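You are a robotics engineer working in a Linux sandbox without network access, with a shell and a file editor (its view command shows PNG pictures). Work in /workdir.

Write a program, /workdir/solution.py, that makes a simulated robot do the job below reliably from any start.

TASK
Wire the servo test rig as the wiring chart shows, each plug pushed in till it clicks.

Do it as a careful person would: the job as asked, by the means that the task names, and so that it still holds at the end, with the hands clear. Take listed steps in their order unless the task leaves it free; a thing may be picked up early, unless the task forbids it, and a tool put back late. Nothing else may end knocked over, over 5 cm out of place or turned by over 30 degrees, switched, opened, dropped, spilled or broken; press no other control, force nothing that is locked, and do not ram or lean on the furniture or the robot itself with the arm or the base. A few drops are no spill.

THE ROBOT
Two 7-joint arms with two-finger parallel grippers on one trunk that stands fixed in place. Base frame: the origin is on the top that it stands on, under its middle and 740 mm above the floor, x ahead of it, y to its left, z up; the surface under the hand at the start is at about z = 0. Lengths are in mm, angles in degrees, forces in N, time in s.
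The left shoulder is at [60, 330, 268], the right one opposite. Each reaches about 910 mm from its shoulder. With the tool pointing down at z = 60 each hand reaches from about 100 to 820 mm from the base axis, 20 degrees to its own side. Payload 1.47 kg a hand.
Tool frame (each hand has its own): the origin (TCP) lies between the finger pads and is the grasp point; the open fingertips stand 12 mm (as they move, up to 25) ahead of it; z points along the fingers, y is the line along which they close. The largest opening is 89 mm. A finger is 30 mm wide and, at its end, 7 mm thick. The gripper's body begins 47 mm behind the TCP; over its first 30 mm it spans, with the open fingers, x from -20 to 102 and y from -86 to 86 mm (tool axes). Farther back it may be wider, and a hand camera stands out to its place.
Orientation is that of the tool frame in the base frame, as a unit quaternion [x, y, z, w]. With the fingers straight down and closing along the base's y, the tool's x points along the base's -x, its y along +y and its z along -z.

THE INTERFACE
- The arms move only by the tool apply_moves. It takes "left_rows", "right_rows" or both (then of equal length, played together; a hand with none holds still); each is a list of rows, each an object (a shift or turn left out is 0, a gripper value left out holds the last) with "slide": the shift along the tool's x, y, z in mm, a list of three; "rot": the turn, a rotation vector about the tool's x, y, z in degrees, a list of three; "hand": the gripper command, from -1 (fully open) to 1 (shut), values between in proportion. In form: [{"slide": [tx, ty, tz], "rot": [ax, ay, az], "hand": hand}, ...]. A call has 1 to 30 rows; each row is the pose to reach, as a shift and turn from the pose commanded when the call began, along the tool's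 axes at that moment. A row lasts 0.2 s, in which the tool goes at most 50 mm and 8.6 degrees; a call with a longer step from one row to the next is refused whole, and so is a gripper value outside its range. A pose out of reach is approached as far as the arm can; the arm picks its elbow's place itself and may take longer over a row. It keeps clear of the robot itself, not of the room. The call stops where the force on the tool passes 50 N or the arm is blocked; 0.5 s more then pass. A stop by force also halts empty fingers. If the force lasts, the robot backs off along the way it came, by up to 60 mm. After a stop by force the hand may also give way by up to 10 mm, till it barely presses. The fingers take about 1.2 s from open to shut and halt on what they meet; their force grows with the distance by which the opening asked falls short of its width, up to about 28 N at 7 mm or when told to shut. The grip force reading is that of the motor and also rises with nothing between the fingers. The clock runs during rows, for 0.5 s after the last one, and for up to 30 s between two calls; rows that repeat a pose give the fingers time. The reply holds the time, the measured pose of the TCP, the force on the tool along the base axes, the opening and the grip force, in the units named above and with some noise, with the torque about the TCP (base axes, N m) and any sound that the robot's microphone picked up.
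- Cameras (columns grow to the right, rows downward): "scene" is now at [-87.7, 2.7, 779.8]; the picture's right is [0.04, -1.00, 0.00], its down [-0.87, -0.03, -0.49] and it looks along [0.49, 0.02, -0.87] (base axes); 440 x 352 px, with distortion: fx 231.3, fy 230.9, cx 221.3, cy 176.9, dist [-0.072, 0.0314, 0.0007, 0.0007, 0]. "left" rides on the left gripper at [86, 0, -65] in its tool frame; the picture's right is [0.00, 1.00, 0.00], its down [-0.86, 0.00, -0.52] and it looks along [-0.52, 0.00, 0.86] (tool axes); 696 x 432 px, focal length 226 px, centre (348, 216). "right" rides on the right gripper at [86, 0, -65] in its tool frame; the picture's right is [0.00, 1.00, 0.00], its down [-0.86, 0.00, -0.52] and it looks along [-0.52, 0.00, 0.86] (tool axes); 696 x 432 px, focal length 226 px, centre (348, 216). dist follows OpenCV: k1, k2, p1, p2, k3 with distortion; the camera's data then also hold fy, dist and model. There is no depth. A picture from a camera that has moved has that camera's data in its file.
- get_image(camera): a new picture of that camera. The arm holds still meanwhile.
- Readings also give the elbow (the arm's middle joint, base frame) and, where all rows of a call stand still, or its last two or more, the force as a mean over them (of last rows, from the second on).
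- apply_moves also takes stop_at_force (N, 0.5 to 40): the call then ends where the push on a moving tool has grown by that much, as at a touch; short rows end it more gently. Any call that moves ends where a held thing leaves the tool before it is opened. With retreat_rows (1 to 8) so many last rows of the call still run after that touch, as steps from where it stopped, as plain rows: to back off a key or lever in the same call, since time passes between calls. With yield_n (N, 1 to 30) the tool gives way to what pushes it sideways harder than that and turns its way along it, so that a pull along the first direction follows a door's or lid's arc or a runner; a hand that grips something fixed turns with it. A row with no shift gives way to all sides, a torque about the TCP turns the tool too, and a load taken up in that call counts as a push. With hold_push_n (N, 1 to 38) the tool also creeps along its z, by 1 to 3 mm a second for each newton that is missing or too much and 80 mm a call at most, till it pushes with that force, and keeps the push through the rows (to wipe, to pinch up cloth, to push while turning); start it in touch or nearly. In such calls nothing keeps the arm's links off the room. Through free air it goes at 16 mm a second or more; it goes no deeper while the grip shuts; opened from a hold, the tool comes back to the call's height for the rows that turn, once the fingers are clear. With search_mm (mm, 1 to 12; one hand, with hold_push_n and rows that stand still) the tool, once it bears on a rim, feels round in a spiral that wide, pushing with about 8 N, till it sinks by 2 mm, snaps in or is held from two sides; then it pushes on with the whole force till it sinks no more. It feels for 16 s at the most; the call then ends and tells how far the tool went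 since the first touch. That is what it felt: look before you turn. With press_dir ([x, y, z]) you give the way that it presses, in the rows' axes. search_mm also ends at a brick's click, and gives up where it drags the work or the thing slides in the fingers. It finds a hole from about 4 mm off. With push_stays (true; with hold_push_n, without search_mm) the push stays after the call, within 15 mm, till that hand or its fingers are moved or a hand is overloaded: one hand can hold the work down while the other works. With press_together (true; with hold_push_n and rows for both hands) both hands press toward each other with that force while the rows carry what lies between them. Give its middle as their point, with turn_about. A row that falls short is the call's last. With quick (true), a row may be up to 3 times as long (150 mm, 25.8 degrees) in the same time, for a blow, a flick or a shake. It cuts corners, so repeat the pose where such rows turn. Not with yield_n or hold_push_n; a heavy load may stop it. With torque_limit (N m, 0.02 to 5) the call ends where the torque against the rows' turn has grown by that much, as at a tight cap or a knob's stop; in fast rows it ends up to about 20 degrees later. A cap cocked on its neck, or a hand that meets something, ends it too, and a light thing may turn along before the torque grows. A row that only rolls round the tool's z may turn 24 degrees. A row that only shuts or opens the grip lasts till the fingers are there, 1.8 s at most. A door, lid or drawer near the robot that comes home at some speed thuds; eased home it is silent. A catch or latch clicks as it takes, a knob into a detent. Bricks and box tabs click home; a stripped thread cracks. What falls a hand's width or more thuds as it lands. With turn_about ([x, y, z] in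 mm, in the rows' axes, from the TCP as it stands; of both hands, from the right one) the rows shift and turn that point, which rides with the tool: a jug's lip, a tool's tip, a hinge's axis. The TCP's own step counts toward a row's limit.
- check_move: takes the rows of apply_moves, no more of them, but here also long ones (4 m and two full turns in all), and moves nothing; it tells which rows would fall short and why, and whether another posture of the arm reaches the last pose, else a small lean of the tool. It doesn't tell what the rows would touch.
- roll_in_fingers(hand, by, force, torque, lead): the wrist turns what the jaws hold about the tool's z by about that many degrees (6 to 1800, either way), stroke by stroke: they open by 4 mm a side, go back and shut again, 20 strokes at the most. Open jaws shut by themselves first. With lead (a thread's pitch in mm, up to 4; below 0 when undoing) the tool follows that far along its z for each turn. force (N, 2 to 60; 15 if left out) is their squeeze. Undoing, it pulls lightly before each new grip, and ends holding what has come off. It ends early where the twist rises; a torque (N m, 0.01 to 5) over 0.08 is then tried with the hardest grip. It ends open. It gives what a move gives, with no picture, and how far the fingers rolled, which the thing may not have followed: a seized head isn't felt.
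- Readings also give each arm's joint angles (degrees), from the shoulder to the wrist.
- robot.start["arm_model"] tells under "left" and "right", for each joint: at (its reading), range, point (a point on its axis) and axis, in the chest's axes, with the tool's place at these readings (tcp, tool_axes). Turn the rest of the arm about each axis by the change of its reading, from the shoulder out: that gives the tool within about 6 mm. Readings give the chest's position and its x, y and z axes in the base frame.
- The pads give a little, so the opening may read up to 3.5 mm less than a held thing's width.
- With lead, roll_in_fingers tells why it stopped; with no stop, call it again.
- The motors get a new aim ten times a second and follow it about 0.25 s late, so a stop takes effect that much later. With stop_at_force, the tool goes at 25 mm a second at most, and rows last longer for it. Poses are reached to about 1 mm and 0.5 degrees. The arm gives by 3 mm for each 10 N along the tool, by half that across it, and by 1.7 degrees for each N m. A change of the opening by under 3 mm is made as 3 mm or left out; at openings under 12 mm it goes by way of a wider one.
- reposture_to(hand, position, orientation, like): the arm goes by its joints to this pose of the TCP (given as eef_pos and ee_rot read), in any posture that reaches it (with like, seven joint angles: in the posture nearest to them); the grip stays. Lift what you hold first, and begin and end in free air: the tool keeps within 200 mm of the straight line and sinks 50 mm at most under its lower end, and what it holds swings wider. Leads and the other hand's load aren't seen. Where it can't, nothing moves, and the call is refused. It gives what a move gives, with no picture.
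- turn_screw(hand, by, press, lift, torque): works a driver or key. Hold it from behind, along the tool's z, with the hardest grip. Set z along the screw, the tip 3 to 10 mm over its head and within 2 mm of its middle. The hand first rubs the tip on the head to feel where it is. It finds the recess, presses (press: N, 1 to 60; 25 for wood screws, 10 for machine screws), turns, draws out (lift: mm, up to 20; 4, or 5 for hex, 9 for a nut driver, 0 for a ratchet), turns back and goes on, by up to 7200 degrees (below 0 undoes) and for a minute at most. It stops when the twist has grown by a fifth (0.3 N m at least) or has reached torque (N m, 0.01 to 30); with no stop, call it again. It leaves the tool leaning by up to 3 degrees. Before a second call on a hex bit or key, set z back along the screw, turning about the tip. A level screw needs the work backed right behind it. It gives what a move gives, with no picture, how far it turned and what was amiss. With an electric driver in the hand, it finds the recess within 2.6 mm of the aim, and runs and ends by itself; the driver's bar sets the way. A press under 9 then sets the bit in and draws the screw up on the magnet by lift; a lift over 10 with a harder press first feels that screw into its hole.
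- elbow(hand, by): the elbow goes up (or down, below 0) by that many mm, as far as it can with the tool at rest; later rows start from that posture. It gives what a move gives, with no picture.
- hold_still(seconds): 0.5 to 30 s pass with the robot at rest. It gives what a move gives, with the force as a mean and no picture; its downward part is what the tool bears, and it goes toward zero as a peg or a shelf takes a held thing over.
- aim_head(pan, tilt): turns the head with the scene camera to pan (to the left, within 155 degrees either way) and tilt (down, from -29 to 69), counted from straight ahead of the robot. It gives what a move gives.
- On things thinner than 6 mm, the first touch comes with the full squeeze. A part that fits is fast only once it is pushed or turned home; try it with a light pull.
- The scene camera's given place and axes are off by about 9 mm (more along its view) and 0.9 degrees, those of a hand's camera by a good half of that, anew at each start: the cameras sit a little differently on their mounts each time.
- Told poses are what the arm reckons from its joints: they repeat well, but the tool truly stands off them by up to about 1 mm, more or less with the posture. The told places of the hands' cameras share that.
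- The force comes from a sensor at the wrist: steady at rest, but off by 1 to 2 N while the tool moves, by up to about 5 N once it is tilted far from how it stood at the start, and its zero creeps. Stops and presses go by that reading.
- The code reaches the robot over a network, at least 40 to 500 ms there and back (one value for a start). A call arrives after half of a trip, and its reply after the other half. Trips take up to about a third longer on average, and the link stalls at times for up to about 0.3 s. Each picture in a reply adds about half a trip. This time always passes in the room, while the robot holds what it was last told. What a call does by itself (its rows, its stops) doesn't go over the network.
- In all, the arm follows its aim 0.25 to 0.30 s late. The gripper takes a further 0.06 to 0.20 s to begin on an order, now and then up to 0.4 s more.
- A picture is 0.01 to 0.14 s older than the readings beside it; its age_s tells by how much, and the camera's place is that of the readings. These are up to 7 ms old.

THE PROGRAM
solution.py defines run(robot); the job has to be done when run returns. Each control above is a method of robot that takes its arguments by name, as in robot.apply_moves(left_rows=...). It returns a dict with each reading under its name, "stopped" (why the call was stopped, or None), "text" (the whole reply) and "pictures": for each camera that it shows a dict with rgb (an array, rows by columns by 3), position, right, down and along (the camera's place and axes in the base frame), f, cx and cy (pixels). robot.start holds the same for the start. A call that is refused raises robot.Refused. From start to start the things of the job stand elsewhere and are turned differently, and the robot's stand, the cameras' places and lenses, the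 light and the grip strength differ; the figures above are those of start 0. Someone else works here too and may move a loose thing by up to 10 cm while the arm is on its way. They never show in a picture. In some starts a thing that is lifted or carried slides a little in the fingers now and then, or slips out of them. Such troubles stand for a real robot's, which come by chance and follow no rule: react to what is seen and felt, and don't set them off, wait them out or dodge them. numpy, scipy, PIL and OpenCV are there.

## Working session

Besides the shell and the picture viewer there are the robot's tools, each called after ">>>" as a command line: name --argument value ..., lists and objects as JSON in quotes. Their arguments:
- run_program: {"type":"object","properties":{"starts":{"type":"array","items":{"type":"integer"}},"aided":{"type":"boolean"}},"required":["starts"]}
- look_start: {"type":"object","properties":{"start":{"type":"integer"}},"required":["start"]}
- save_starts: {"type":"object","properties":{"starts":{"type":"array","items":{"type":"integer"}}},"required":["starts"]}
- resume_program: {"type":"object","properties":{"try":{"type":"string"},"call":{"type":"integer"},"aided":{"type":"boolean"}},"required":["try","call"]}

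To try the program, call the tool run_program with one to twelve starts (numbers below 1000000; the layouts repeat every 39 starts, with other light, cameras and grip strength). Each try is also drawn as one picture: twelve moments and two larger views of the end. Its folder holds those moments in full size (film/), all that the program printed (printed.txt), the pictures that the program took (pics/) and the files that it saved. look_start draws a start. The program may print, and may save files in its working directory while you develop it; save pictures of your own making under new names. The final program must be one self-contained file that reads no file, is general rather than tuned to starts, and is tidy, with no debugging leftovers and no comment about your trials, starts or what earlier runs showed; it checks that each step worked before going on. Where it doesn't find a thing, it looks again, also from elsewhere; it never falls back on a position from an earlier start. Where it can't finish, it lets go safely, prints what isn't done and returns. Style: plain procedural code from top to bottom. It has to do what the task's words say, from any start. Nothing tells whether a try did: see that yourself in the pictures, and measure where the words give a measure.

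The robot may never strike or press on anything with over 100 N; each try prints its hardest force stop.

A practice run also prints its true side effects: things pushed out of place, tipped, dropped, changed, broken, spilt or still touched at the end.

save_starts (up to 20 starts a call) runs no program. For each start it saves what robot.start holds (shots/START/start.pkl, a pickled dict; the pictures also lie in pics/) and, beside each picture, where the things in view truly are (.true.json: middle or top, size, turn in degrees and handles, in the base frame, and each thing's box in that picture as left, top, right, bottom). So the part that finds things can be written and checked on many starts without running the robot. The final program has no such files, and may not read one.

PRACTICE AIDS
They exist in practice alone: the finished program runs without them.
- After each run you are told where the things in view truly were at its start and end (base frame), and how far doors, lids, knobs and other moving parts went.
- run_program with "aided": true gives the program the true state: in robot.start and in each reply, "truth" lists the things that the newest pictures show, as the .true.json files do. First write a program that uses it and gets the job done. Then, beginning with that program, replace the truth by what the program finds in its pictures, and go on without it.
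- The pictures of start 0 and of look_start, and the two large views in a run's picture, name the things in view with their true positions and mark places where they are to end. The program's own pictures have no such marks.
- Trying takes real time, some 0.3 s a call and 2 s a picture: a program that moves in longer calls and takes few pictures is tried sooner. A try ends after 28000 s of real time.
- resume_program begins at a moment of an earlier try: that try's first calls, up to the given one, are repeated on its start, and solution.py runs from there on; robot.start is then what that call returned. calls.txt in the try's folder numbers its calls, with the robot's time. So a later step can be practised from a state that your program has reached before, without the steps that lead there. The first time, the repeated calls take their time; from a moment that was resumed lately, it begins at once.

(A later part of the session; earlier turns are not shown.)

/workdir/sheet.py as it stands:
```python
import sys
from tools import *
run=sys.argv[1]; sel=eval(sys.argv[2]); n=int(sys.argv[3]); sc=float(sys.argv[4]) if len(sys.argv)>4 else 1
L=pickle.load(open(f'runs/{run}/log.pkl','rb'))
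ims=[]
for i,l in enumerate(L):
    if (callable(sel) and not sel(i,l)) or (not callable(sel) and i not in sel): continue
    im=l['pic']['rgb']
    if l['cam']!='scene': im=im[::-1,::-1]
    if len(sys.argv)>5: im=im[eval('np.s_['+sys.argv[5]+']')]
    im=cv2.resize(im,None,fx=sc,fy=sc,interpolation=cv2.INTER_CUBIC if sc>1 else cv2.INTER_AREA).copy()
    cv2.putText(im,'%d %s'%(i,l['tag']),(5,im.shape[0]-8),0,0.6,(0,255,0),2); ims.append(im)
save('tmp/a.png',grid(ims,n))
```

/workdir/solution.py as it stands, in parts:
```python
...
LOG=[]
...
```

```bash
cd /workdir; cut -c1-250 runs/008_start2/log.txt | head -100
```

```text
move [300 450 250] left -> [299.7, 450.2, 249.4] F [0.1, -0.1, -0.1] M [0.01, 0.02, 0.0] w 88.9 0.1 t 2.3  
425 -520 1 dist 411 dt 2.7 [425.2, -520.5, 199.6] [-24.4, -9.0, -3.1, 131.6, -0.6, 57.5, -139.5] None
{'stopped': None, 'text': 'right hand would fall short: row 24, 25, 26, 27, 28, 29 (row 24: joint 7 at its end (1 is at the shoulder); short by 0.0 mm and 5.0 degrees; another posture of the arm reaches the last pose)', 'right hand would fall short':
    z 25 right hand would fall short: row 24, 25, 26, 27, 28, 29 (row 24: joint 7 at its end (1 is at the shoulder); short by 0.0 mm and 5.0 degrees; another posture of the arm reaches the last pose)
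    z 55 right hand would fall short: row 24, 25, 26, 27, 28, 29 (row 24: joint 7 at its end (1 is at the shoulder); short by 1.0 mm and 5.0 degrees; another posture of the arm reaches the last pose)
425 -520 -1 dist 411 dt 7.1 [424.9, -520.1, 199.9] [-31.0, -9.2, 3.2, 131.8, 0.8, 57.4, 139.3] None
    z 25 right hand would fall short: row 24, 25, 26, 27, 28, 29 (row 24: joint 7 at its end (1 is at the shoulder); short by 2.0 mm and 5.0 degrees; another posture of the arm reaches the last pose)
    z 55 right hand would fall short: row 24, 25, 26, 27, 28, 29 (row 24: joint 7 at its end (1 is at the shoulder); short by 2.0 mm and 5.0 degrees; another posture of the arm reaches the last pose)
425 -400 1 dist 371 dt 7.1 [424.9, -400.2, 199.8] [-2.7, -17.3, -7.8, 139.3, -2.5, 57.7, -138.0] None
    z 25 right hand would fall short: row 24, 25, 26, 27, 28, 29 (row 24: joint 7 at its end (1 is at the shoulder); short by 0.0 mm and 3.0 degrees; another posture of the arm reaches the last pose)
    z 55 right hand would fall short: row 25, 26, 27, 28, 29 (row 25: joint 7 at its end (1 is at the shoulder); short by 1.0 mm and 7.0 degrees; another posture of the arm reaches the last pose)
425 -400 -1 dist 371 dt 7.1 [424.8, -400.2, 199.9] [-13.1, -17.1, 2.1, 139.2, 0.8, 57.8, 139.5] None
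    z 25 right hand would fall short: row 24, 25, 26, 27, 28, 29 (row 24: joint 7 at its end (1 is at the shoulder); short by 0.0 mm and 3.0 degrees; another posture of the arm reaches the last pose)
    z 55 right hand would fall short: row 25, 26, 27, 28, 29 (row 25: joint 7 at its end (1 is at the shoulder); short by 1.0 mm and 7.0 degrees; another posture of the arm reaches the last pose)
425 -330 1 dist 365 dt 7.1 [425.1, -330.0, 200.2] [9.8, -18.6, -9.2, 140.4, -3.6, 58.1, -136.9] None
    z 25 right hand would fall short: row 24, 25, 26, 27, 28, 29 (row 24: joint 7 at its end (1 is at the shoulder); short by 0.0 mm and 3.0 degrees; another posture of the arm reaches the last pose)
    z 55 right hand would fall short: row 25, 26, 27, 28, 29 (row 25: joint 7 at its end (1 is at the shoulder); short by 1.0 mm and 7.0 degrees; another posture of the arm reaches the last pose)
425 -330 -1 dist 365 dt 7.0 [425.0, -330.1, 200.4] [-10.5, -18.8, 9.9, 140.4, 3.5, 58.0, 136.9] None
    z 25 right hand would fall short: row 24, 25, 26, 27, 28, 29 (row 24: joint 7 at its end (1 is at the shoulder); short by 0.0 mm and 3.0 degrees; another posture of the arm reaches the last pose)
    z 55 right hand would fall short: row 24, 25, 26, 27, 28, 29 (row 24: joint 7 at its end (1 is at the shoulder); short by 0.0 mm and 3.0 degrees; another posture of the arm reaches the last pose)
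425 -230 1 dist 378 dt 7.0 [425.1, -229.7, 200.5] [25.0, -15.9, -9.2, 137.9, -2.9, 57.8, -137.5] None
    z 25 right hand would fall short: row 24, 25, 26, 27, 28, 29 (row 24: joint 7 at its end (1 is at the shoulder); short by 0.0 mm and 4.0 degrees; another posture of the arm reaches the last pose)
    z 55 right hand would fall short: row 24, 25, 26, 27, 28, 29 (row 24: joint 7 at its end (1 is at the shoulder); short by 0.0 mm and 3.0 degrees; another posture of the arm reaches the last pose)
425 -230 -1 dist 378 dt 7.1 [425.1, -229.8, 200.0] [13.6, -15.7, 1.7, 138.1, 0.4, 57.6, 139.6] None
    z 25 right hand would fall short: row 24, 25, 26, 27, 28, 29 (row 24: joint 7 at its end (1 is at the shoulder); short by 0.0 mm and 4.0 degrees; another posture of the arm reaches the last pose)
    z 55 right hand would fall short: row 24, 25, 26, 27, 28, 29 (row 24: joint 7 at its end (1 is at the shoulder); short by 0.0 mm and 3.0 degrees; another posture of the arm reaches the last pose)
425 -100 1 dist 431 dt 7.1 [424.8, -100.2, 200.3] [33.7, -5.3, -1.5, 127.6, 0.0, 58.0, -139.9] None
    z 25 right hand would fall short: row 24, 25, 26, 27, 28, 29 (row 24: joint 7 at its end (1 is at the shoulder); short by 1.0 mm and 6.0 degrees; another posture of the arm reaches the last pose)
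    z 55 right hand would fall short: row 24, 25, 26, 27, 28, 29 (row 24: joint 7 at its end (1 is at the shoulder); short by 1.0 mm and 5.0 degrees; another posture of the arm reaches the last pose)
425 -100 -1 dist 431 dt 7.1 [424.8, -100.4, 199.8] [27.0, -5.6, 5.2, 128.0, 0.4, 57.4, 139.8] None
    z 25 right hand would fall short: row 23, 24, 25, 26, 27, 28, 29 (row 23: joint 7 at its end (1 is at the shoulder); short by 0.0 mm and 3.0 degrees; another posture of the arm reaches the last pose)
    z 55 right hand would fall short: row 23, 24, 25, 26, 27, 28, 29 (row 23: joint 7 at its end (1 is at the shoulder); short by 0.0 mm and 4.0 degrees; another posture of the arm reaches the last pose)
340 -520 1 dist 338 dt 7.0 [339.9, -519.8, 199.4] [-18.2, -25.0, -14.8, 145.2, -7.3, 59.0, -133.7] None
    z 25 right hand would fall short: row 25, 26, 27, 28, 29 (row 25: joint 7 at its end (1 is at the shoulder); short by 1.0 mm and 6.0 degrees; another posture of the arm reaches the last pose)
    z 55 right hand would fall short: row 25, 26, 27, 28, 29 (row 25: joint 7 at its end (1 is at the shoulder); short by 0.0 mm and 5.0 degrees; another posture of the arm reaches the last pose)
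340 -520 -1 dist 338 dt 6.9 [340.0, -519.8, 200.1] [-44.6, -24.5, 9.6, 145.1, 4.8, 59.0, 135.7] None
    z 25 right hand would fall short: row 25, 26, 27, 28, 29 (row 25: joint 7 at its end (1 is at the shoulder); short by 2.0 mm and 6.0 degrees; another posture of the arm reaches the last pose)
    z 55 right hand would fall short: row 25, 26, 27, 28, 29 (row 25: joint 7 at its end (1 is at the shoulder); short by 0.0 mm and 6.0 degrees; another posture of the arm reaches the last pose)
340 -400 1 dist 288 dt 7.0 [340.2, -400.2, 199.8] [-8.9, -35.6, -4.6, 153.2, -3.2, 62.2, -137.5] None
    z 25 right hand would fall short: row 25, 26, 27, 28, 29 (row 25: joint 7 at its end (1 is at the shoulder); short by 0.0 mm and 5.0 degrees; another posture of the arm reaches the last pose)
    z 55 right hand would fall short: row 25, 26, 27, 28, 29 (row 25: joint 7 at its end (1 is at the shoulder); short by 1.0 mm and 4.0 degrees; another posture of the arm reaches the last pose)
340 -400 -1 dist 288 dt 7.0 [340.0, -399.9, 199.9] [-22.4, -35.7, 7.8, 153.0, 4.9, 62.5, 135.7] None
    z 25 right hand would fall short: row 25, 26, 27, 28, 29 (row 25: joint 7 at its end (1 is at the shoulder); short by 1.0 mm and 6.0 degrees; another posture of the arm reaches the last pose)
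    z 55 right hand would fall short: row 25, 26, 27, 28, 29 (row 25: joint 7 at its end (1 is at the shoulder); short by 0.0 mm and 5.0 degrees; another posture of the arm reaches the last pose)
340 -330 1 dist 280 dt 7.0 [340.1, -330.6, 199.8] [7.8, -37.7, -7.2, 154.3, -4.9, 63.3, -135.7] None
    z 25 right hand would fall short: row 25, 26, 27, 28, 29 (row 25: joint 7 at its end (1 is at the shoulder); short by 0.0 mm and 6.0 degrees; another posture of the arm reaches the last pose)
    z 55 right hand would fall short: row 25, 26, 27, 28, 29 (row 25: joint 7 at its end (1 is at the shoulder); short by 0.0 mm and 5.0 degrees; another posture of the arm reaches the last pose)
340 -330 -1 dist 280 dt 7.0 [339.9, -330.0, 199.6] [-1.9, -37.5, 1.8, 154.4, 1.1, 63.0, 139.0] None
    z 25 right hand would fall short: row 19, 20, 21, 22, 23, 24, 25, 26, 27, 28, 29 (row 19: the arm would meet the robot's body; short by 0.0 mm and 4.0 degrees; another posture of the arm reaches the last pose)
    z 55 right hand would fall short: row 25, 26, 27, 28, 29 (row 25: joint 7 at its end (1 is at the shoulder); short by 2.0 mm and 5.0 degrees; another posture of the arm reaches the last pose)
340 -230 1 dist 297 dt 7.1 [339.9, -229.8, 200.3] [20.9, -33.4, -1.0, 151.8, -0.8, 61.5, -139.0] None
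    z 25 right hand would fall short: row 25, 26, 27, 28, 29 (row 25: joint 7 at its end (1 is at the shoulder); short by 0.0 mm and 6.0 degrees; another posture of the arm reaches the last pose)
    z 55 right hand would fall short: row 25, 26, 27, 28, 29 (row 25: joint 7 at its end (1 is at the shoulder); short by 0.0 mm and 5.0 degrees; another posture of the arm reaches the last pose)
340 -230 -1 dist 297 dt 7.0 [340.0, -229.9, 200.0] [13.8, -33.4, 5.5, 151.7, 3.3, 61.6, 137.2] None
    z 25 right hand would fall short: row 24, 25, 26, 27, 28, 29 (row 24: the arm would meet the robot's body; short by 0.0 mm and 5.0 degrees; another posture of the arm reaches the last pose)
    z 55 right hand would fall short: row 24, 25, 26, 27, 28, 29 (row 24: the arm would meet the robot's body; short by 0.0 mm and 7.0 degrees; another posture of the arm reaches the last pose)
340 -100 1 dist 362 dt 7.0 [339.9, -100.0, 200.3] [52.3, -19.3, -12.1, 140.7, -4.7, 58.4, -135.9] None
    z 25 right hand would fall short: row 24, 25, 26, 27, 28, 29 (row 24: joint 7 at its end (1 is at the shoulder); short by 0.0 mm and 3.0 degrees; another posture of the arm reaches the last pose)
    z 55 right hand would fall short: row 25, 26, 27, 28, 29 (row 25: joint 7 at its end (1 is at the shoulder); short by 1.0 mm and 7.0 degrees; another posture of the arm reaches the last pose)
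340 -100 -1 dist 362 dt 7.0 [340.1, -99.8, 200.0] [27.5, -19.2, 11.3, 140.8, 4.1, 58.2, 136.6] None
    z 25 right hand would fall short: row 24, 25, 26, 27, 28, 29 (row 24: joint 7 at its end (1 is at the shoulder); short by 0.0 mm and 3.0 degrees; another posture of the arm reaches the last pose)
    z 55 right hand would fall short: row 24, 25, 26, 27, 28, 29 (row 24: joint 7 at its end (1 is at the shoulder); short by 0.0 mm and 4.0 degrees; another posture of the arm reaches the last pose)
270 -520 1 dist 283 dt 7.0 [269.7, -520.5, 199.3] [-37.1, -36.7, -4.8, 153.8, -3.0, 62.8, -137.4] None
    z 25 right hand would fall short: row 25, 26, 27, 28, 29 (row 25: joint 7 at its end (1 is at the shoulder); short by 0.0 mm and 6.0 degrees; another posture of the arm reaches the last pose)
    z 55 right hand would fall short: row 25, 26, 27, 28, 29 (row 25: joint 7 at its end (1 is at the shoulder); short by 0.0 mm and 5.0 degrees; another posture of the arm reaches the last pose)
270 -520 -1 dist 283 dt 7.0 [269.6, -519.7, 200.2] [-50.2, -37.0, 7.4, 153.8, 4.9, 63.1, 135.6] None
    z 25 right hand would fall short: row 25, 26, 27, 28, 29 (row 25: joint 7 at its end (1 is at the shoulder); short by 1.0 mm and 6.0 degrees; another posture of the arm reaches the last pose)
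    z 55 right hand would fall short: row 25, 26, 27, 28, 29 (row 25: joint 7 at its end (1 is at the shoulder); short by 0.0 mm and 5.0 degrees; another posture of the arm reaches the last pose)
270 -400 1 dist 221 dt 7.0 [270.3, -400.3, 199.8] [-14.5, -53.4, -3.4, 162.4, -3.0, 71.0, -137.1] None
    z 25 right hand would fall short: row 24, 25, 26, 27, 28, 29 (row 24: joint 7 at its end (1 is at the shoulder); short by 1.0 mm and 5.0 degrees; another posture of the arm reaches the last pose)
    z 55 right hand would fall short: row 25, 26, 27, 28, 29 (row 25: joint 2, 7 at its end (1 is at the shoulder); short by 1.0 mm and 6.0 degrees; another posture of the arm reaches the last pose)
270 -400 -1 dist 221 dt 7.0 [269.6, -400.4, 199.7] [-20.1, -53.4, 1.5, 162.4, 1.1, 71.0, 138.6] None
    z 25 right hand would fall short: row 16, 17, 18, 19, 20, 21, 22, 23, 24, 25, 26, 27, 28, 29 (row 16: the arm would meet the robot's body; short by 0.0 mm and 6.0 degrees; another posture of the arm reaches the last pose)
    z 55 right hand would fall short: row 16, 17, 18, 19, 20, 21, 22, 23, 24, 25, 26, 27, 28, 29 (row 16: the arm would meet the robot's body; short by 0.0 mm and 4.0 degrees; another posture of the arm reaches the last pose)
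270 -330 1 dist 210 dt 7.0 [269.9, -330.0, 200.3] [5.8, -57.1, -4.9, 163.7, -4.3, 73.2, -135.5] None
    z 25 right hand would fall short: row 24, 25, 26, 27, 28, 29 (row 24: joint 7 at its end (1 is at the shoulder); short by 1.0 mm and 6.0 degrees; another posture of the arm reaches the last pose)
    z 55 right hand would fall short: row 25, 26, 27, 28, 29 (row 25: joint 2, 7 at its end (1 is at the shoulder); short by 3.0 mm and 6.0 degrees; another posture of the arm reaches the last pose)
270 -330 -1 dist 210 dt 7.1 [269.7, -330.4, 200.3] [-2.1, -56.9, 1.8, 163.7, 1.5, 73.2, 138.6] None
    z 25 right hand would fall short: row 15, 16, 17, 18, 19, 20, 21, 22, 23, 24, 25, 26, 27, 28, 29 (row 15: the arm would meet the robot's body; short by 0.0 mm and 5.0 degrees; another posture of the arm reaches the last pose)
    z 55 right hand would fall short: row 15, 16, 17, 18, 19, 20, 21, 22, 23, 24, 25, 26, 27, 28, 29 (row 15: the arm would meet the robot's body; short by 0.0 mm and 3.0 degrees; another posture of the arm reaches the last pose)
270 -230 1 dist 232 dt 6.9 [269.8, -229.9, 200.0] [34.1, -50.5, -7.6, 160.8, -6.2, 69.6, -133.9] None
    z 25 right hand would fall short: row 24, 25, 26, 27, 28, 29 (row 24: joint 7 at its end (1 is at the shoulder); short by 1.0 mm and 4.0 degrees; another posture of the arm reaches the last pose)
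    z 55 right hand would fall short: row 25, 26, 27, 28, 29 (row 25: joint 2, 7 at its end (1 is at the shoulder); short by 1.0 mm and 5.0 degrees; another posture of the arm reaches the last pose)
270 -230 -1 dist 232 dt 7.0 [269.4, -229.6, 200.0] [21.7, -50.2, 3.5, 160.9, 2.8, 69.3, 137.3] None
    z 25 right hand would fall short: row 16, 17, 18, 19, 20, 21, 22, 23, 24, 25, 26, 27, 28, 29 (row 16: the arm would meet the robot's body; short by 0.0 mm and 4.0 degrees; another posture of the arm reaches the last pose)
    z 55 right hand would fall short: row 17, 18, 19, 20, 21, 22, 23, 24, 25, 26, 27, 28, 29 (row 17: the arm would meet the robot's body; short by 0.0 mm and 4.0 degrees; another posture of the arm reaches the last pose)
270 -100 1 dist 311 dt 7.0 [270.4, -100.2, 200.0] [52.8, -29.9, -5.0, 149.3, -2.6, 60.6, -137.8] None
    z 25 right hand would fall short: row 25, 26, 27, 28, 29 (row 25: joint 7 at its end (1 is at the shoulder); short by 1.0 mm and 6.0 degrees; another posture of the arm reaches the last pose)
    z 55 right hand would fall short: row 25, 26, 27, 28, 29 (row 25: joint 7 at its end (1 is at the shoulder); short by 0.0 mm and 5.0 degrees; another posture of the arm reaches the last pose)
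270 -100 -1 dist 311 dt 7.0 [270.0, -100.2, 200.0] [39.4, -30.3, 7.5, 149.5, 4.3, 60.6, 136.5] None
    z 25 right hand would fall short: row 24, 25, 26, 27, 28, 29 (row 24: joint 7 at its end (1 is at the shoulder); short by 0.0 mm and 4.0 degrees; another posture of the arm reaches the last pose)
    z 55 right hand would fall short: row 24, 25, 26, 27, 28, 29 (row 24: the arm would meet the robot's body; short by 0.0 mm and 5.0 degrees; another posture of the arm reaches the last pose)
```

```bash
cd /workdir; cat > base2.py <<'E'
import numpy as np, cv2, pickle, time
from scipy.spatial.transform import Rotation
OUT=open('log.txt','w')
def say(*a): print(*a,file=OUT,flush=True)
robot=None; state={}; yaw_now={}; LOG=[]
SIDE={'left':1,'right':-1}
def orient(yaw=0.,pitch=0.,roll=0.):
    return Rotation.from_euler('ZYX',[yaw,-pitch,roll],degrees=True).as_matrix()@np.diag([-1.,1.,-1.])
def toward(yaw): return np.array([np.cos(np.radians(yaw)),np.sin(np.radians(yaw))])
def wrap(a): return (a+180)%360-180
STD=['time','chest','head','left_','right_']
def note(r,h=None,tag=''):
    state.update(r)
    if h:
        extra=[l for l in r['text'].split('\n') if not any(l.startswith(s) for s in STD)]
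        say(tag,h,'->',r[h+'_eef_pos'],'F',r[h+'_wrist_force'],'w',r[h+'_gripper_width'],r[h+'_grip_force'],'j',np.round(r[h+'_joint angles']).astype(int),'t',r['time'],extra or '')
    return r
def pose(h): return np.array(state[h+'_eef_pos'],float),Rotation.from_quat(state[h+'_ee_rot']).as_matrix()
def bearing(h,p): return np.degrees(np.arctan2(330-SIDE[h]*p[1],p[0]-60))
def travel(h,p,yaw,pitch=0):
    tw=bearing(h,p)+SIDE[h]*yaw
    j7=np.clip(tw-180,-170,170) if tw>-30 else np.clip(tw+180,-170,170)
    note(robot.reposture_to(hand=h,position=list(map(float,p)),orientation=Rotation.from_matrix(orient(yaw,pitch)).as_quat().tolist(),like=[float(bearing(h,p)),-10,0,130,0,60,float(j7)]),h,'travel %s %d'%(np.round(p),yaw))
    yaw_now[h]=np.array([yaw,pitch,0.])
def glide(h,way,step=40,turn=8,hold=1,grip=None,**kw):
    pts=[]; a=np.r_[pose(h)[0],yaw_now[h]]
    for b in way:
        b=np.r_[b,np.zeros(6-len(b))]
        n=int(max(1,np.ceil(np.linalg.norm(b[:3]-a[:3])/step),np.ceil(np.linalg.norm(b[3:]-a[3:])/turn)))
        pts+=[a+(b-a)*k/n for k in range(1,n+1)]; a=b
    pts+=[a]*hold
    for i in range(0,len(pts),20):
        p0,R0=pose(h)
        rows=[{'slide':(R0.T@(q[:3]-p0)).tolist(),'rot':Rotation.from_matrix(R0.T@orient(*q[3:])).as_rotvec(degrees=True).tolist()} for q in pts[i:i+20]]
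        if grip is not None: rows[0]['hand']=1-grip/44.5
        r=note(robot.apply_moves(**{h+'_rows':rows},**kw),h,'glide %s'%np.round(pts[i:i+20][-1]))
        yaw_now[h]=pts[i:i+20][-1][3:]
        if r['stopped']: break
    return r
def fingers(h,w): return note(robot.apply_moves(**{h+'_rows':[{'hand':min(1,1-w/44.5)}]}),h,'fingers')
def snap(h,tag=''):
    note(robot.hold_still(seconds=0.5))
    r=robot.get_image(camera=h); state['truth']=r.get('truth')
    LOG.append(dict(tag=tag,cam=h,pic=r['pictures'][h],state={k:v for k,v in state.items() if k!='pictures'}))
def dump(): pickle.dump(LOG,open('log.pkl','wb'))
SY=[278,194,146,73,23,-27,-101,-168,-212,-285]
FRONT={'p':13.7,'b':11.5,'c':14}; NOSE={'p':10.5,'b':14,'c':9.5}
def plugs(tag=''):
    snap('scene',tag)
    T=[t for t in state['truth'] if 'plug' in t['name']]
    say('=====',tag,len(T),' '.join('%s(%d,%d,%d|%d,%d|%d)'%(t['name'][0],*t['centre'],t['yaw']+90,t['tilt'],t['foot_top_z'][1]) for t in T))
    return T
def nearest(T,k,p): return min([t for t in T if t['name'][0]==k],key=lambda t:np.linalg.norm(np.array(t['centre'][:2])-p))
def grab(h,t,z=25.5):
    k=t['name'][0]; yaw=wrap(t['yaw']+90)
    if SIDE[h]*yaw<-100: yaw+=360*SIDE[h]
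    g=np.array(t['centre'][:2])+toward(yaw)*(FRONT[k]-18)
    travel(h,[*g,170],yaw); fingers(h,28); snap(h,'above')
    glide(h,[[*g,50,yaw]]); glide(h,[[*g,z,yaw]],step=15,hold=2); snap(h,'down')
    fingers(h,0); snap(h,'shut')
    return g,yaw
def insert(h,k,y,z=25.5,push=22):
    t=np.array([442-18-NOSE[k],y,36+z-7,0])
    glide(h,[t+[-25,0,15,0],t+[-3,0,0,0]],step=20,hold=2); snap(h,'pre')
    r=note(robot.apply_moves(**{h+'_rows':[{}]*5},hold_push_n=push,search_mm=4,press_dir=[-1,0,0]),h,'search'); snap(h,'in')
    return 'snap' in r['text']
def release(h):
    fingers(h,28); p=pose(h)[0]; glide(h,[[p[0]-3,p[1],120,yaw_now[h][0]],[min(p[0],340),p[1],200,yaw_now[h][0]]])
def pinch(h,p,yaw):
    travel(h,[*p,170],yaw); fingers(h,16)
    glide(h,[[*p,50,yaw]]); glide(h,[[*p,27,yaw]],step=15,hold=2); fingers(h,0); snap(h,'pinch')
def lay(h,end,heading,yaw,drop=170):
    u=toward(heading); end=np.array(end,float)
    glide(h,[[*(end+u*(drop-20)),drop+70,yaw]],step=30,hold=4); snap('scene','hang')
    way=[[*(end+u*(drop-20)),drop+30,yaw],[*(end+u*(drop-60)),drop-10,yaw],[*(end+u*30),70,yaw],[*end,29,yaw]]
    glide(h,way,step=20); fingers(h,16); glide(h,[[*end,200,yaw]])
E
cat > ex6.py <<'E'
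def run(rb):
    global robot
    robot=rb; note(robot.start)
    def park(h): travel(h,[300,SIDE[h]*470,260],SIDE[h]*60)
    park('left'); park('right')
    T=plugs('start'); h='right'
    pinch(h,[241,-138],-91)
    glide(h,[[300,-138,240,-91]],step=25)
    lay(h,[340,-420],-65,-155)
    travel(h,[300,-250,260],-60); T=plugs('parked 1')
    # off-centre pinch, laid upside down
    pinch(h,[244,137],-90)
    glide(h,[[300,137,240,-90]],step=25)
    glide(h,[[300,-100,260,-90],[350,-300,260,-200],[350,-560,260,-335]],step=25)
    lay(h,[250,-500],-65,-335)
    travel(h,[300,-250,260],-60); T=plugs('parked 2 flipped')
    g,yaw=grab(h,nearest(T,'b',[440,-540]),28)
    glide(h,[[*g,80,yaw],[385,-300,90,0],[385,-27,90,0]],step=25); snap('scene','carried')
    insert(h,'b',-27,28); release(h); park(h); T=plugs('first in')
    g,yaw=grab(h,nearest(T,'b',[300,-280]),28)
    glide(h,[[*g,80,yaw],[380,-168,85,0]],step=25)
    insert(h,'b',-168,28); release(h); travel(h,[300,-50,260],-60); T=plugs('second in')
    g,yaw=grab(h,nearest(T,'b',[380,-620]),28)
    glide(h,[[*g,80,yaw],[385,-400,90,-10],[385,-212,90,0]],step=25); snap('scene','carried')
    insert(h,'b',-212,28); release(h); travel(h,[300,-50,260],-60); T=plugs('flipped in')
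    dump()
E
cat base2.py ex6.py > solution.py
```

```text
(no output)
```

>>> run_program --starts '[2]' --aided true

```text
start 2: the program ran to its end; ended at 227 s after 115 calls; force stops 2, the hardest at 50 N; side effects: none; picture: runs/009_start2/film.png
truly, at the start (base frame, mm): power lead middle [240.0, -11.0, 3.0]; power plug middle [328.0, 49.0, 7.0], turned -78.0 degrees; power plug middle [345.0, -29.0, 7.0], turned -78.0 degrees; bus lead middle [292.0, 137.0, 3.0]; bus plug middle [393.0, 177.0, 7.0], turned -90.0 degrees; bus plug middle [392.0, 97.0, 7.0], turned -90.0 degrees; camera lead middle [254.0, -287.0, 3.0]; camera plug middle [355.0, -251.0, 7.0], turned -92.0 degrees; camera plug middle [351.0, -331.0, 7.0], turned -92.0 degrees; power lead middle [274.0, 333.0, 3.0]; power plug middle [381.0, 330.0, 7.0], turned -114.0 degrees; power plug middle [349.0, 257.0, 7.0], turned -114.0 degrees; bus lead middle [288.0, -140.0, 3.0]; bus plug middle [389.0, -100.0, 7.0], turned -91.0 degrees; bus plug middle [389.0, -180.0, 7.0], turned -91.0 degrees; wiring chart middle [625.0, 0.0, 133.0], turned -90.0 degrees
truly, at the end (base frame, mm): power lead middle [239.0, -10.0, 3.0]; power plug middle [328.0, 49.0, 7.0], turned -78.0 degrees; power plug middle [345.0, -29.0, 7.0], turned -79.0 degrees; bus lead middle [298.0, 137.0, 3.0]; bus plug middle [398.0, 177.0, 7.0], turned -93.0 degrees; bus plug middle [399.0, 97.0, 7.0], turned -88.0 degrees; camera lead middle [254.0, -287.0, 3.0]; camera plug middle [355.0, -251.0, 7.0], turned -92.0 degrees; camera plug middle [351.0, -331.0, 7.0], turned -92.0 degrees; power lead middle [274.0, 333.0, 3.0]; power plug middle [381.0, 330.0, 7.0], turned -114.0 degrees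; power plug middle [349.0, 257.0, 7.0], turned -114.0 degrees; bus lead middle [320.0, -52.0, 30.0]; bus plug middle [399.0, -84.0, 9.0], turned -150.0 degrees; bus plug middle [430.0, -27.0, 37.0], turned -90.0 degrees; wiring chart middle [625.0, 0.0, 133.0], turned -90.0 degrees
```

```bash
cd /workdir; cut -c1-330 runs/009_start2/log.txt | grep -v fingers.*w\ 2[78]; python3 sheet.py 009_start2 "lambda i,l:l['cam']=='scene'" 4 2 "110:260,150:400"
```

```text
travel [300 470 260] 60 left -> [299.7, 470.3, 260.0] F [0.0, -0.1, -0.2] w 88.9 0.0 j [ -16  -41  -11  146   -8   75 -142] t 2.1 
travel [ 300 -470  260] -60 right -> [300.2, -470.4, 260.2] F [0.3, -0.1, 0.6] w 88.9 0.1 j [ -16  -41  -12  146   -8   75 -142] t 4.6 
===== start 10 p(328,49,7|12,90|14) p(345,-29,7|12,90|14) b(393,177,7|0,90|14) b(392,97,7|0,90|14) c(355,-251,7|-2,90|14) c(351,-331,7|-2,90|14) p(381,330,7|-24,90|14) p(349,257,7|-24,90|14) b(389,-100,7|-1,90|14) b(389,-180,7|-1,90|14)
travel [ 241 -138  170] -91 right -> [241.2, -137.8, 170.2] F [0.1, -0.3, 0.0] w 88.9 0.0 j [ 53 -40  -6 160  -5  59 -38] t 9.5 
fingers right -> [241.3, -138.0, 170.1] F [0.0, -0.3, 0.0] w 15.6 0.0 j [ 53 -40  -6 160  -5  59 -38] t 11.5 ["right joints allow a turn about the tool's z of: [270.0, -200.0]"]
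glide [ 241. -138.   50.  -91.    0.    0.] right -> [240.5, -138.0, 49.9] F [0.1, 0.3, 0.0] w 15.6 0.0 j [ 53 -18  -8 170  -5  28 -38] t 13.4 ["right joints allow a turn about the tool's z of: [250.0, -180.0]"]
glide [ 241. -138.   27.  -91.    0.    0.] right -> [241.2, -137.5, 28.9] F [0.6, 0.1, 2.0] w 15.6 0.0 j [ 54 -12  -8 170  -5  22 -39] t 15.0 ["right joints allow a turn about the tool's z of: [240.0, -180.0]"]
fingers right -> [240.6, -138.3, 27.8] F [-0.9, -0.6, 5.0] w 0.0 22.8 j [ 54 -12  -8 171  -4  21 -40] t 16.4 ["right joints allow a turn about the tool's z of: [240.0, -180.0]"]
glide [ 300. -138.  240.  -91.    0.    0.] right -> [300.5, -137.2, 239.1] F [0.2, 0.0, -0.1] w 0.0 22.8 j [ 51 -33 -10 145  -6  68 -45] t 21.1 ["right joints allow a turn about the tool's z of: [280.0, -200.0]"]
glide [ 403. -556.  240. -155.    0.    0.] right -> [404.0, -556.2, 241.4] F [0.3, 0.3, -0.3] w 0.0 22.6 j [ 21 -18 -50 126 -15  67 -46] t 25.7 ["right joints allow a turn about the tool's z of: [230.0, -170.0]"]
glide [ 340. -420.   29. -155.    0.    0.] right -> [340.7, -420.8, 27.7] F [0.0, -0.3, -0.1] w 0.0 22.4 j [ 25  -8 -47 164 -18  22 -30] t 31.7 ["right joints allow a turn about the tool's z of: [210.0, -180.0]"]
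fingers right -> [340.7, -420.8, 27.7] F [-0.1, 0.0, -0.1] w 16.0 0.1 j [ 25  -8 -47 164 -18  22 -30] t 33.2 ["right joints allow a turn about the tool's z of: [210.0, -180.0]"]
glide [ 340. -420.  200. -155.    0.    0.] right -> [339.8, -420.8, 199.9] F [0.1, 0.2, 0.0] w 16.0 0.0 j [ 17 -40 -32 151 -22  66 -23] t 35.2 ["right joints allow a turn about the tool's z of: [290.0, -200.0]"]
travel [ 300 -250  260] -60 right -> [299.7, -250.2, 260.3] F [0.2, 0.0, 0.0] w 16.0 0.1 j [  19  -46   -1  149   -1   77 -101] t 37.8 
===== parked 1 10 p(328,49,7|12,90|14) p(345,-29,7|12,90|14) b(393,177,7|0,90|14) b(392,97,7|0,90|14) c(355,-251,7|-2,90|14) c(351,-331,7|-2,90|14) p(381,330,7|-24,90|14) p(349,257,7|-24,90|14) b(393,-100,7|-3,90|14) b(391,-181,7|2,90|14)
travel [244 137 170] -90 right -> [243.7, 137.3, 170.1] F [0.5, -0.2, 0.3] w 16.0 0.0 j [ 67  10   2 115   0  55 -21] t 42.3 
fingers right -> [243.8, 137.3, 170.1] F [0.4, -0.1, 0.2] w 16.0 0.1 j [ 67  10   2 115   0  55 -21] t 43.3 ["right joints allow a turn about the tool's z of: [200.0, -150.0]"]
glide [244. 137.  50. -90.   0.   0.] right -> [244.1, 136.3, 49.7] F [0.3, 0.2, 0.2] w 16.0 0.1 j [ 66  22   2 121  -1  38 -21] t 45.2 ["right joints allow a turn about the tool's z of: [230.0, -190.0]"]
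glide [244. 137.  27. -90.   0.   0.] right -> [244.6, 138.1, 29.1] F [0.3, -0.4, 4.5] w 16.0 0.1 j [ 66  24   2 121  -2  34 -20] t 46.8 ["right joints allow a turn about the tool's z of: [230.0, -190.0]"]
fingers right -> [243.8, 137.7, 28.3] F [-1.5, 0.0, 3.0] w 0.0 22.6 j [ 66  24   2 121  -2  34 -20] t 48.2 ["right joints allow a turn about the tool's z of: [230.0, -190.0]"]
glide [300. 137. 240. -90.   0.   0.] right -> [301.1, 136.9, 238.9] F [0.0, 0.2, 0.1] w 0.0 23.1 j [ 60  10   3 102   0  67 -27] t 52.9 ["right joints allow a turn about the tool's z of: [200.0, -150.0]"]
glide [ 336. -243.  260. -169.    0.    0.] right -> [335.4, -243.0, 260.7] F [-0.1, -0.1, -0.1] w 0.0 22.9 j [ 28 -38  -8 144  -5  73  11] t 57.7 ["right joints allow a turn about the tool's z of: [210.0, -260.0]"]
glide [ 350. -545.  260. -327.    0.    0.] right -> [351.1, -545.1, 260.3] F [0.1, -0.2, -0.1] w 0.0 22.2 j [-24 -22 -11 133  -4  69 114] t 62.7 ["right joints allow a turn about the tool's z of: [70.0, -350.0]"]
glide [ 350. -560.  260. -335.    0.    0.] right -> [350.2, -559.3, 260.3] F [0.4, 0.0, -0.1] w 0.0 22.4 j [-26 -21 -11 132  -4  68 120] t 63.9 ["right joints allow a turn about the tool's z of: [60.0, -350.0]"]
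glide [ 313. -636.  240. -335.    0.    0.] right -> [313.7, -636.1, 240.1] F [0.4, 0.0, -0.1] w 0.0 23.1 j [-30 -15 -19 130  -5  64 109] t 66.1 ["right joints allow a turn about the tool's z of: [70.0, -330.0]"]
glide [ 250. -500.   29. -335.    0.    0.] right -> [249.3, -499.5, 29.7] F [0.3, -0.1, 0.0] w 0.0 22.5 j [-29 -15 -16 172 -11  22 120] t 72.2 ["right joints allow a turn about the tool's z of: [80.0, -330.0]"]
fingers right -> [249.4, -499.7, 29.8] F [0.5, 0.1, 0.2] w 16.0 0.0 j [-29 -15 -16 172 -11  22 120] t 73.6 ["right joints allow a turn about the tool's z of: [80.0, -330.0]"]
glide [ 250. -500.  200. -335.    0.    0.] right -> [249.9, -500.3, 199.5] F [0.3, -0.2, -0.1] w 16.0 0.1 j [-29 -45 -11 158  -9  66 121] t 75.7 ["right joints allow a turn about the tool's z of: [130.0, -360.0]"]
travel [ 300 -250  260] -60 right -> [300.4, -249.8, 260.0] F [0.5, -0.4, -0.1] w 16.0 0.1 j [  20  -46   -1  149   -1   77 -101] t 81.0 
===== parked 2 flipped 10 p(328,49,7|12,90|14) p(345,-29,7|12,90|14) b(398,177,7|-3,90|14) b(399,97,7|2,90|14) c(355,-251,7|-2,90|14) c(351,-331,7|-2,90|14) p(381,330,7|-24,90|14) p(349,257,7|-24,90|14) b(393,-100,7|-3,90|14) b(391,-181,7|2,90|14)
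travel [ 385. -181.  170.] 2 right -> [384.9, -180.9, 170.1] F [0.4, -0.1, 0.2] w 16.0 0.0 j [  35  -18  -10  145   -4   53 -155] t 84.8 
glide [ 385. -181.   50.    2.    0.    0.] right -> [384.8, -180.9, 50.1] F [0.1, -0.3, -0.1] w 28.1 0.1 j [  35    0  -10  152    0   28 -157] t 89.7 ["right joints allow a turn about the tool's z of: [330.0, -10.0]"]
glide [ 385. -181.   28.    2.    0.    0.] right -> [384.8, -182.1, 27.9] F [0.1, -0.2, -0.2] w 28.1 0.0 j [  35    4  -10  153    1   23 -158] t 91.4 ["right joints allow a turn about the tool's z of: [340.0, -10.0]"]
fingers right -> [384.8, -182.0, 28.0] F [0.3, 0.0, -0.1] w 16.7 28.5 j [  35    4  -10  153    1   23 -158] t 94.6 ["right joints allow a turn about the tool's z of: [340.0, -10.0]"]
glide [385. -27.  90.   0.   0.   0.] right -> [384.7, -25.6, 90.1] F [0.5, -0.3, -0.3] w 16.7 28.3 j [  42    8    1  133    0   40 -137] t 101.2 ["right joints allow a turn about the tool's z of: [320.0, -40.0]"]
glide [407. -27.  57.   0.   0.   0.] right -> [407.8, -27.6, 57.4] F [0.3, -0.1, -0.3] w 16.7 27.8 j [  41   14    0  130   -1   35 -138] t 104.8 ["right joints allow a turn about the tool's z of: [350.0, -40.0]"]
search right -> [424.7, -26.8, 58.1] F [-1.5, 0.0, 0.4] w 16.7 27.8 j [  38   17    1  125    1   40 -142] t 110.5 ["right joints allow a turn about the tool's z of: [360.0, -40.0]", 'the right tool went since the first touch: [9.3, -0.1, 1.0]', 'heard: snap', 'stopped in row 5 (right hand): it sank and bears again, or is held f
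glide [340. -27. 200.   0.   0.   0.] right -> [340.1, -27.1, 199.9] F [0.1, 0.0, -0.2] w 28.1 0.0 j [  42   -9    5  131    1   58 -134] t 115.6 ["right joints allow a turn about the tool's z of: [310.0, -40.0]"]
travel [ 300 -470  260] -60 right -> [299.5, -469.9, 259.9] F [0.4, 0.0, 0.3] w 28.1 0.0 j [ -16  -41  -12  146   -8   75 -142] t 117.7 
===== first in 10 p(328,49,7|12,90|14) p(345,-29,7|11,90|14) b(398,177,7|-3,90|14) b(399,97,7|2,90|14) c(355,-251,7|-2,90|14) c(351,-331,7|-2,90|14) p(381,330,7|-24,90|14) p(349,257,7|-24,90|14) b(396,-88,9|-67,90|17) b(430,-27,37|0,88|45)
travel [393. -82. 170.] -67 right -> [393.4, -82.9, 169.9] F [0.1, -0.1, -0.2] w 28.1 0.2 j [ 35  -6   1 134   0  52 -76] t 122.6 
glide [393. -82.  50. -67.   0.   0.] right -> [393.5, -82.5, 50.3] F [0.5, 0.0, 0.3] w 28.1 0.1 j [ 35   9   2 140  -1  31 -76] t 128.1 ["right joints allow a turn about the tool's z of: [260.0, -100.0]"]
glide [393. -82.  28. -67.   0.   0.] right -> [395.4, -81.1, 40.6] F [-6.4, -7.5, 29.5] w 30.0 6.2 j [ 34  11   2 140   0  30 -76] t 129.7 ["right joints allow a turn about the tool's z of: [290.0, -140.0]"]
fingers right -> [396.9, -79.3, 41.3] F [-0.4, -0.7, -0.3] w 0.0 22.1 j [ 34  11   2 139  -1  30 -76] t 132.8 ["right joints allow a turn about the tool's z of: [290.0, -100.0]", 'stops so far: 1, the hardest at 50 N', 'stopped in row 1 (right hand): the force on the tool passed its limit at 50 N (the readings are from after the
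glide [ 380. -168.   85.    0.    0.    0.] right -> [379.9, -169.1, 84.4] F [0.6, 0.2, -0.1] w 0.0 22.9 j [  29   -6   -2  151    0   35 -153] t 137.8 ["right joints allow a turn about the tool's z of: [330.0, -20.0]", 'stops so far: 1, the hardest at 50 N']
glide [ 407. -168.   57.    0.    0.    0.] right -> [407.3, -167.7, 57.0] F [0.3, 0.1, 0.1] w 0.0 22.8 j [  28    2   -3  147    0   31 -155] t 139.7 ["right joints allow a turn about the tool's z of: [330.0, -20.0]", 'stops so far: 1, the hardest at 50 N']
search right -> [427.9, -163.8, 57.9] F [-21.9, 0.4, 2.1] w 0.0 22.6 j [  26    6   -2  143    2   32 -157] t 160.7 ["right joints allow a turn about the tool's z of: [340.0, -20.0]", 'the right tool went since the first touch: [0.3, 3.9, 1.3]', 'stops so far: 1, the hardest at 50 N']
glide [ 340. -164.  200.    0.    0.    0.] right -> [348.4, -163.4, 203.5] F [0.2, -0.2, -0.1] w 28.1 0.0 j [  28  -26    2  146    0   59 -150] t 167.0 ["right joints allow a turn about the tool's z of: [360.0, -80.0]", 'stops so far: 1, the hardest at 50 N']
travel [300 -50 260] -60 right -> [299.6, -50.0, 260.3] F [0.0, 0.2, 0.2] w 28.1 0.0 j [ 50 -20   0 132   0  69 -71] t 169.6 ['stops so far: 1, the hardest at 50 N']
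===== second in 10 p(328,49,7|12,90|14) p(345,-29,7|11,90|14) b(398,177,7|-3,90|14) b(399,97,7|2,90|14) c(355,-251,7|-2,90|14) c(351,-331,7|-2,90|14) p(381,330,7|-24,90|14) p(349,257,7|-24,90|14) b(397,-86,9|-64,90|17) b(430,-27,37|0,88|45)
travel [394. -80. 170.] -64 right -> [394.6, -80.2, 169.8] F [0.2, 0.1, -0.2] w 28.1 0.2 j [ 37  -6  -1 133   0  52 -80] t 172.7 ['stops so far: 1, the hardest at 50 N']
glide [394. -80.  50. -64.   0.   0.] right -> [394.4, -80.6, 50.1] F [0.1, -0.2, 0.1] w 28.1 0.1 j [ 37   9   0 140   0  32 -79] t 178.2 ["right joints allow a turn about the tool's z of: [260.0, -100.0]", 'stops so far: 1, the hardest at 50 N']
glide [394. -80.  28. -64.   0.   0.] right -> [396.9, -79.6, 40.8] F [-6.0, -6.4, 27.3] w 30.0 6.0 j [ 36  11   1 139   0  30 -80] t 179.8 ["right joints allow a turn about the tool's z of: [300.0, -100.0]", 'stops so far: 1, the hardest at 50 N']
fingers right -> [396.1, -79.2, 42.2] F [0.6, -0.1, 0.8] w 0.0 22.7 j [ 36  10   0 140   0  30 -79] t 183.1 ["right joints allow a turn about the tool's z of: [300.0, -100.0]", 'stops so far: 2, the hardest at 50 N', 'stopped in row 1 (right hand): the force on the tool passed its limit at 50 N (the readings are from after the s
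glide [ 385. -282.   90.   -4.    0.    0.] right -> [385.3, -281.9, 90.0] F [0.4, 0.3, 0.4] w 0.0 23.1 j [  26  -13  -18  156   -7   37 -163] t 189.7 ["right joints allow a turn about the tool's z of: [350.0, -50.0]", 'stops so far: 2, the hardest at 50 N']
glide [ 385. -212.   90.    0.    0.    0.] right -> [385.3, -212.2, 90.2] F [0.4, -0.2, -0.1] w 0.0 22.4 j [  32  -10  -12  153   -4   37 -157] t 191.3 ["right joints allow a turn about the tool's z of: [340.0, -20.0]", 'stops so far: 2, the hardest at 50 N']
glide [ 407. -212.   57.    0.    0.    0.] right -> [407.1, -211.3, 56.9] F [-0.1, -0.1, 0.1] w 0.0 22.3 j [  32    0  -13  150    0   30 -161] t 195.8 ["right joints allow a turn about the tool's z of: [330.0, -10.0]", 'stops so far: 2, the hardest at 50 N']
search right -> [427.2, -212.1, 56.8] F [-9.4, -0.3, 1.6] w 0.0 23.1 j [  31    3  -13  146    2   31 -164] t 216.2 ["right joints allow a turn about the tool's z of: [340.0, -10.0]", 'the right tool went since the first touch: [0.0, 0.0, 0.2]', 'stops so far: 2, the hardest at 50 N']
glide [ 340. -212.  200.    0.    0.    0.] right -> [343.6, -212.4, 201.0] F [0.4, -0.2, 0.1] w 28.1 0.0 j [  31  -32   -8  150   -5   61 -153] t 222.1 ["right joints allow a turn about the tool's z of: [360.0, -80.0]", 'stops so far: 2, the hardest at 50 N']
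travel [300 -50 260] -60 right -> [300.3, -49.7, 260.7] F [0.5, -0.2, 0.1] w 28.1 0.0 j [ 49 -21   0 132   0  68 -70] t 224.7 ['stops so far: 2, the hardest at 50 N']
===== flipped in 10 p(328,49,7|12,90|14) p(345,-29,7|11,90|14) b(398,177,7|-3,90|14) b(399,97,7|2,90|14) c(355,-251,7|-2,90|14) c(351,-331,7|-2,90|14) p(381,330,7|-24,90|14) p(349,257,7|-24,90|14) b(399,-84,9|-60,90|17) b(430,-27,37|0,88|44)
```

View /workdir/tmp/a.png

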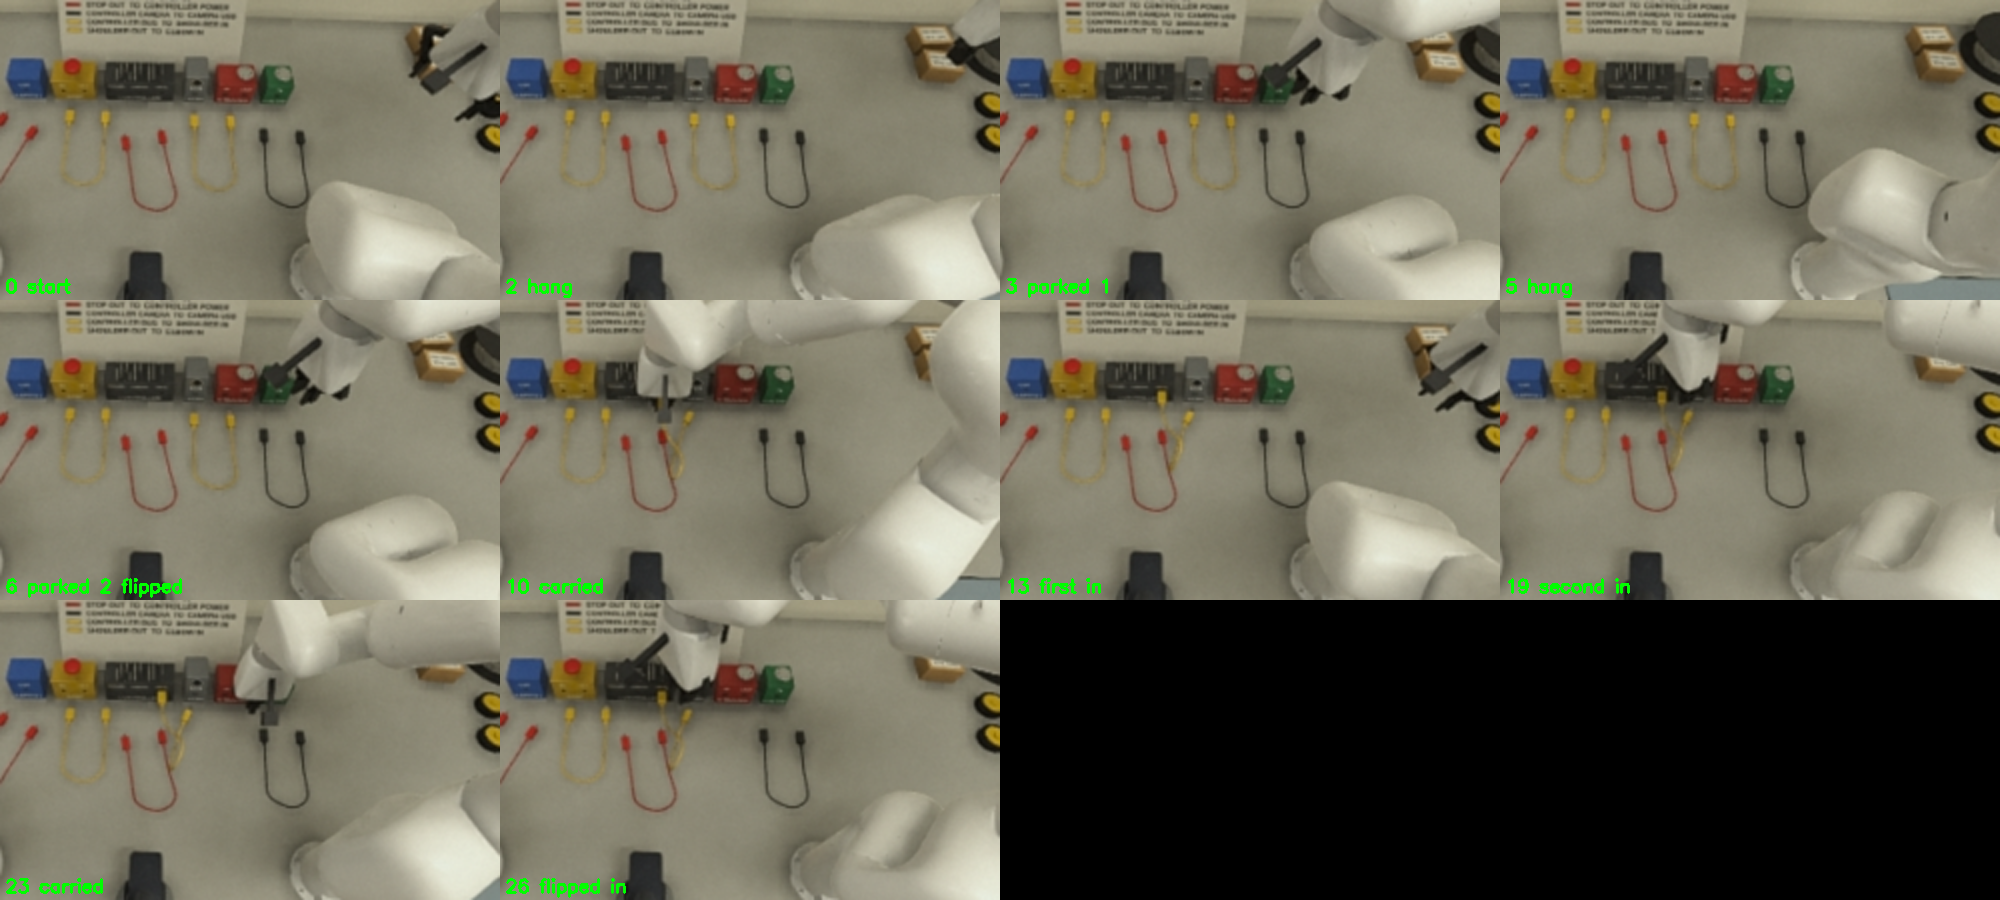

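```bash
cd /workdir; python3 sheet.py 009_start2 "[1,4,7,8,9,11,12,14,15]" 3 0.95
```

```text
(no output)
```

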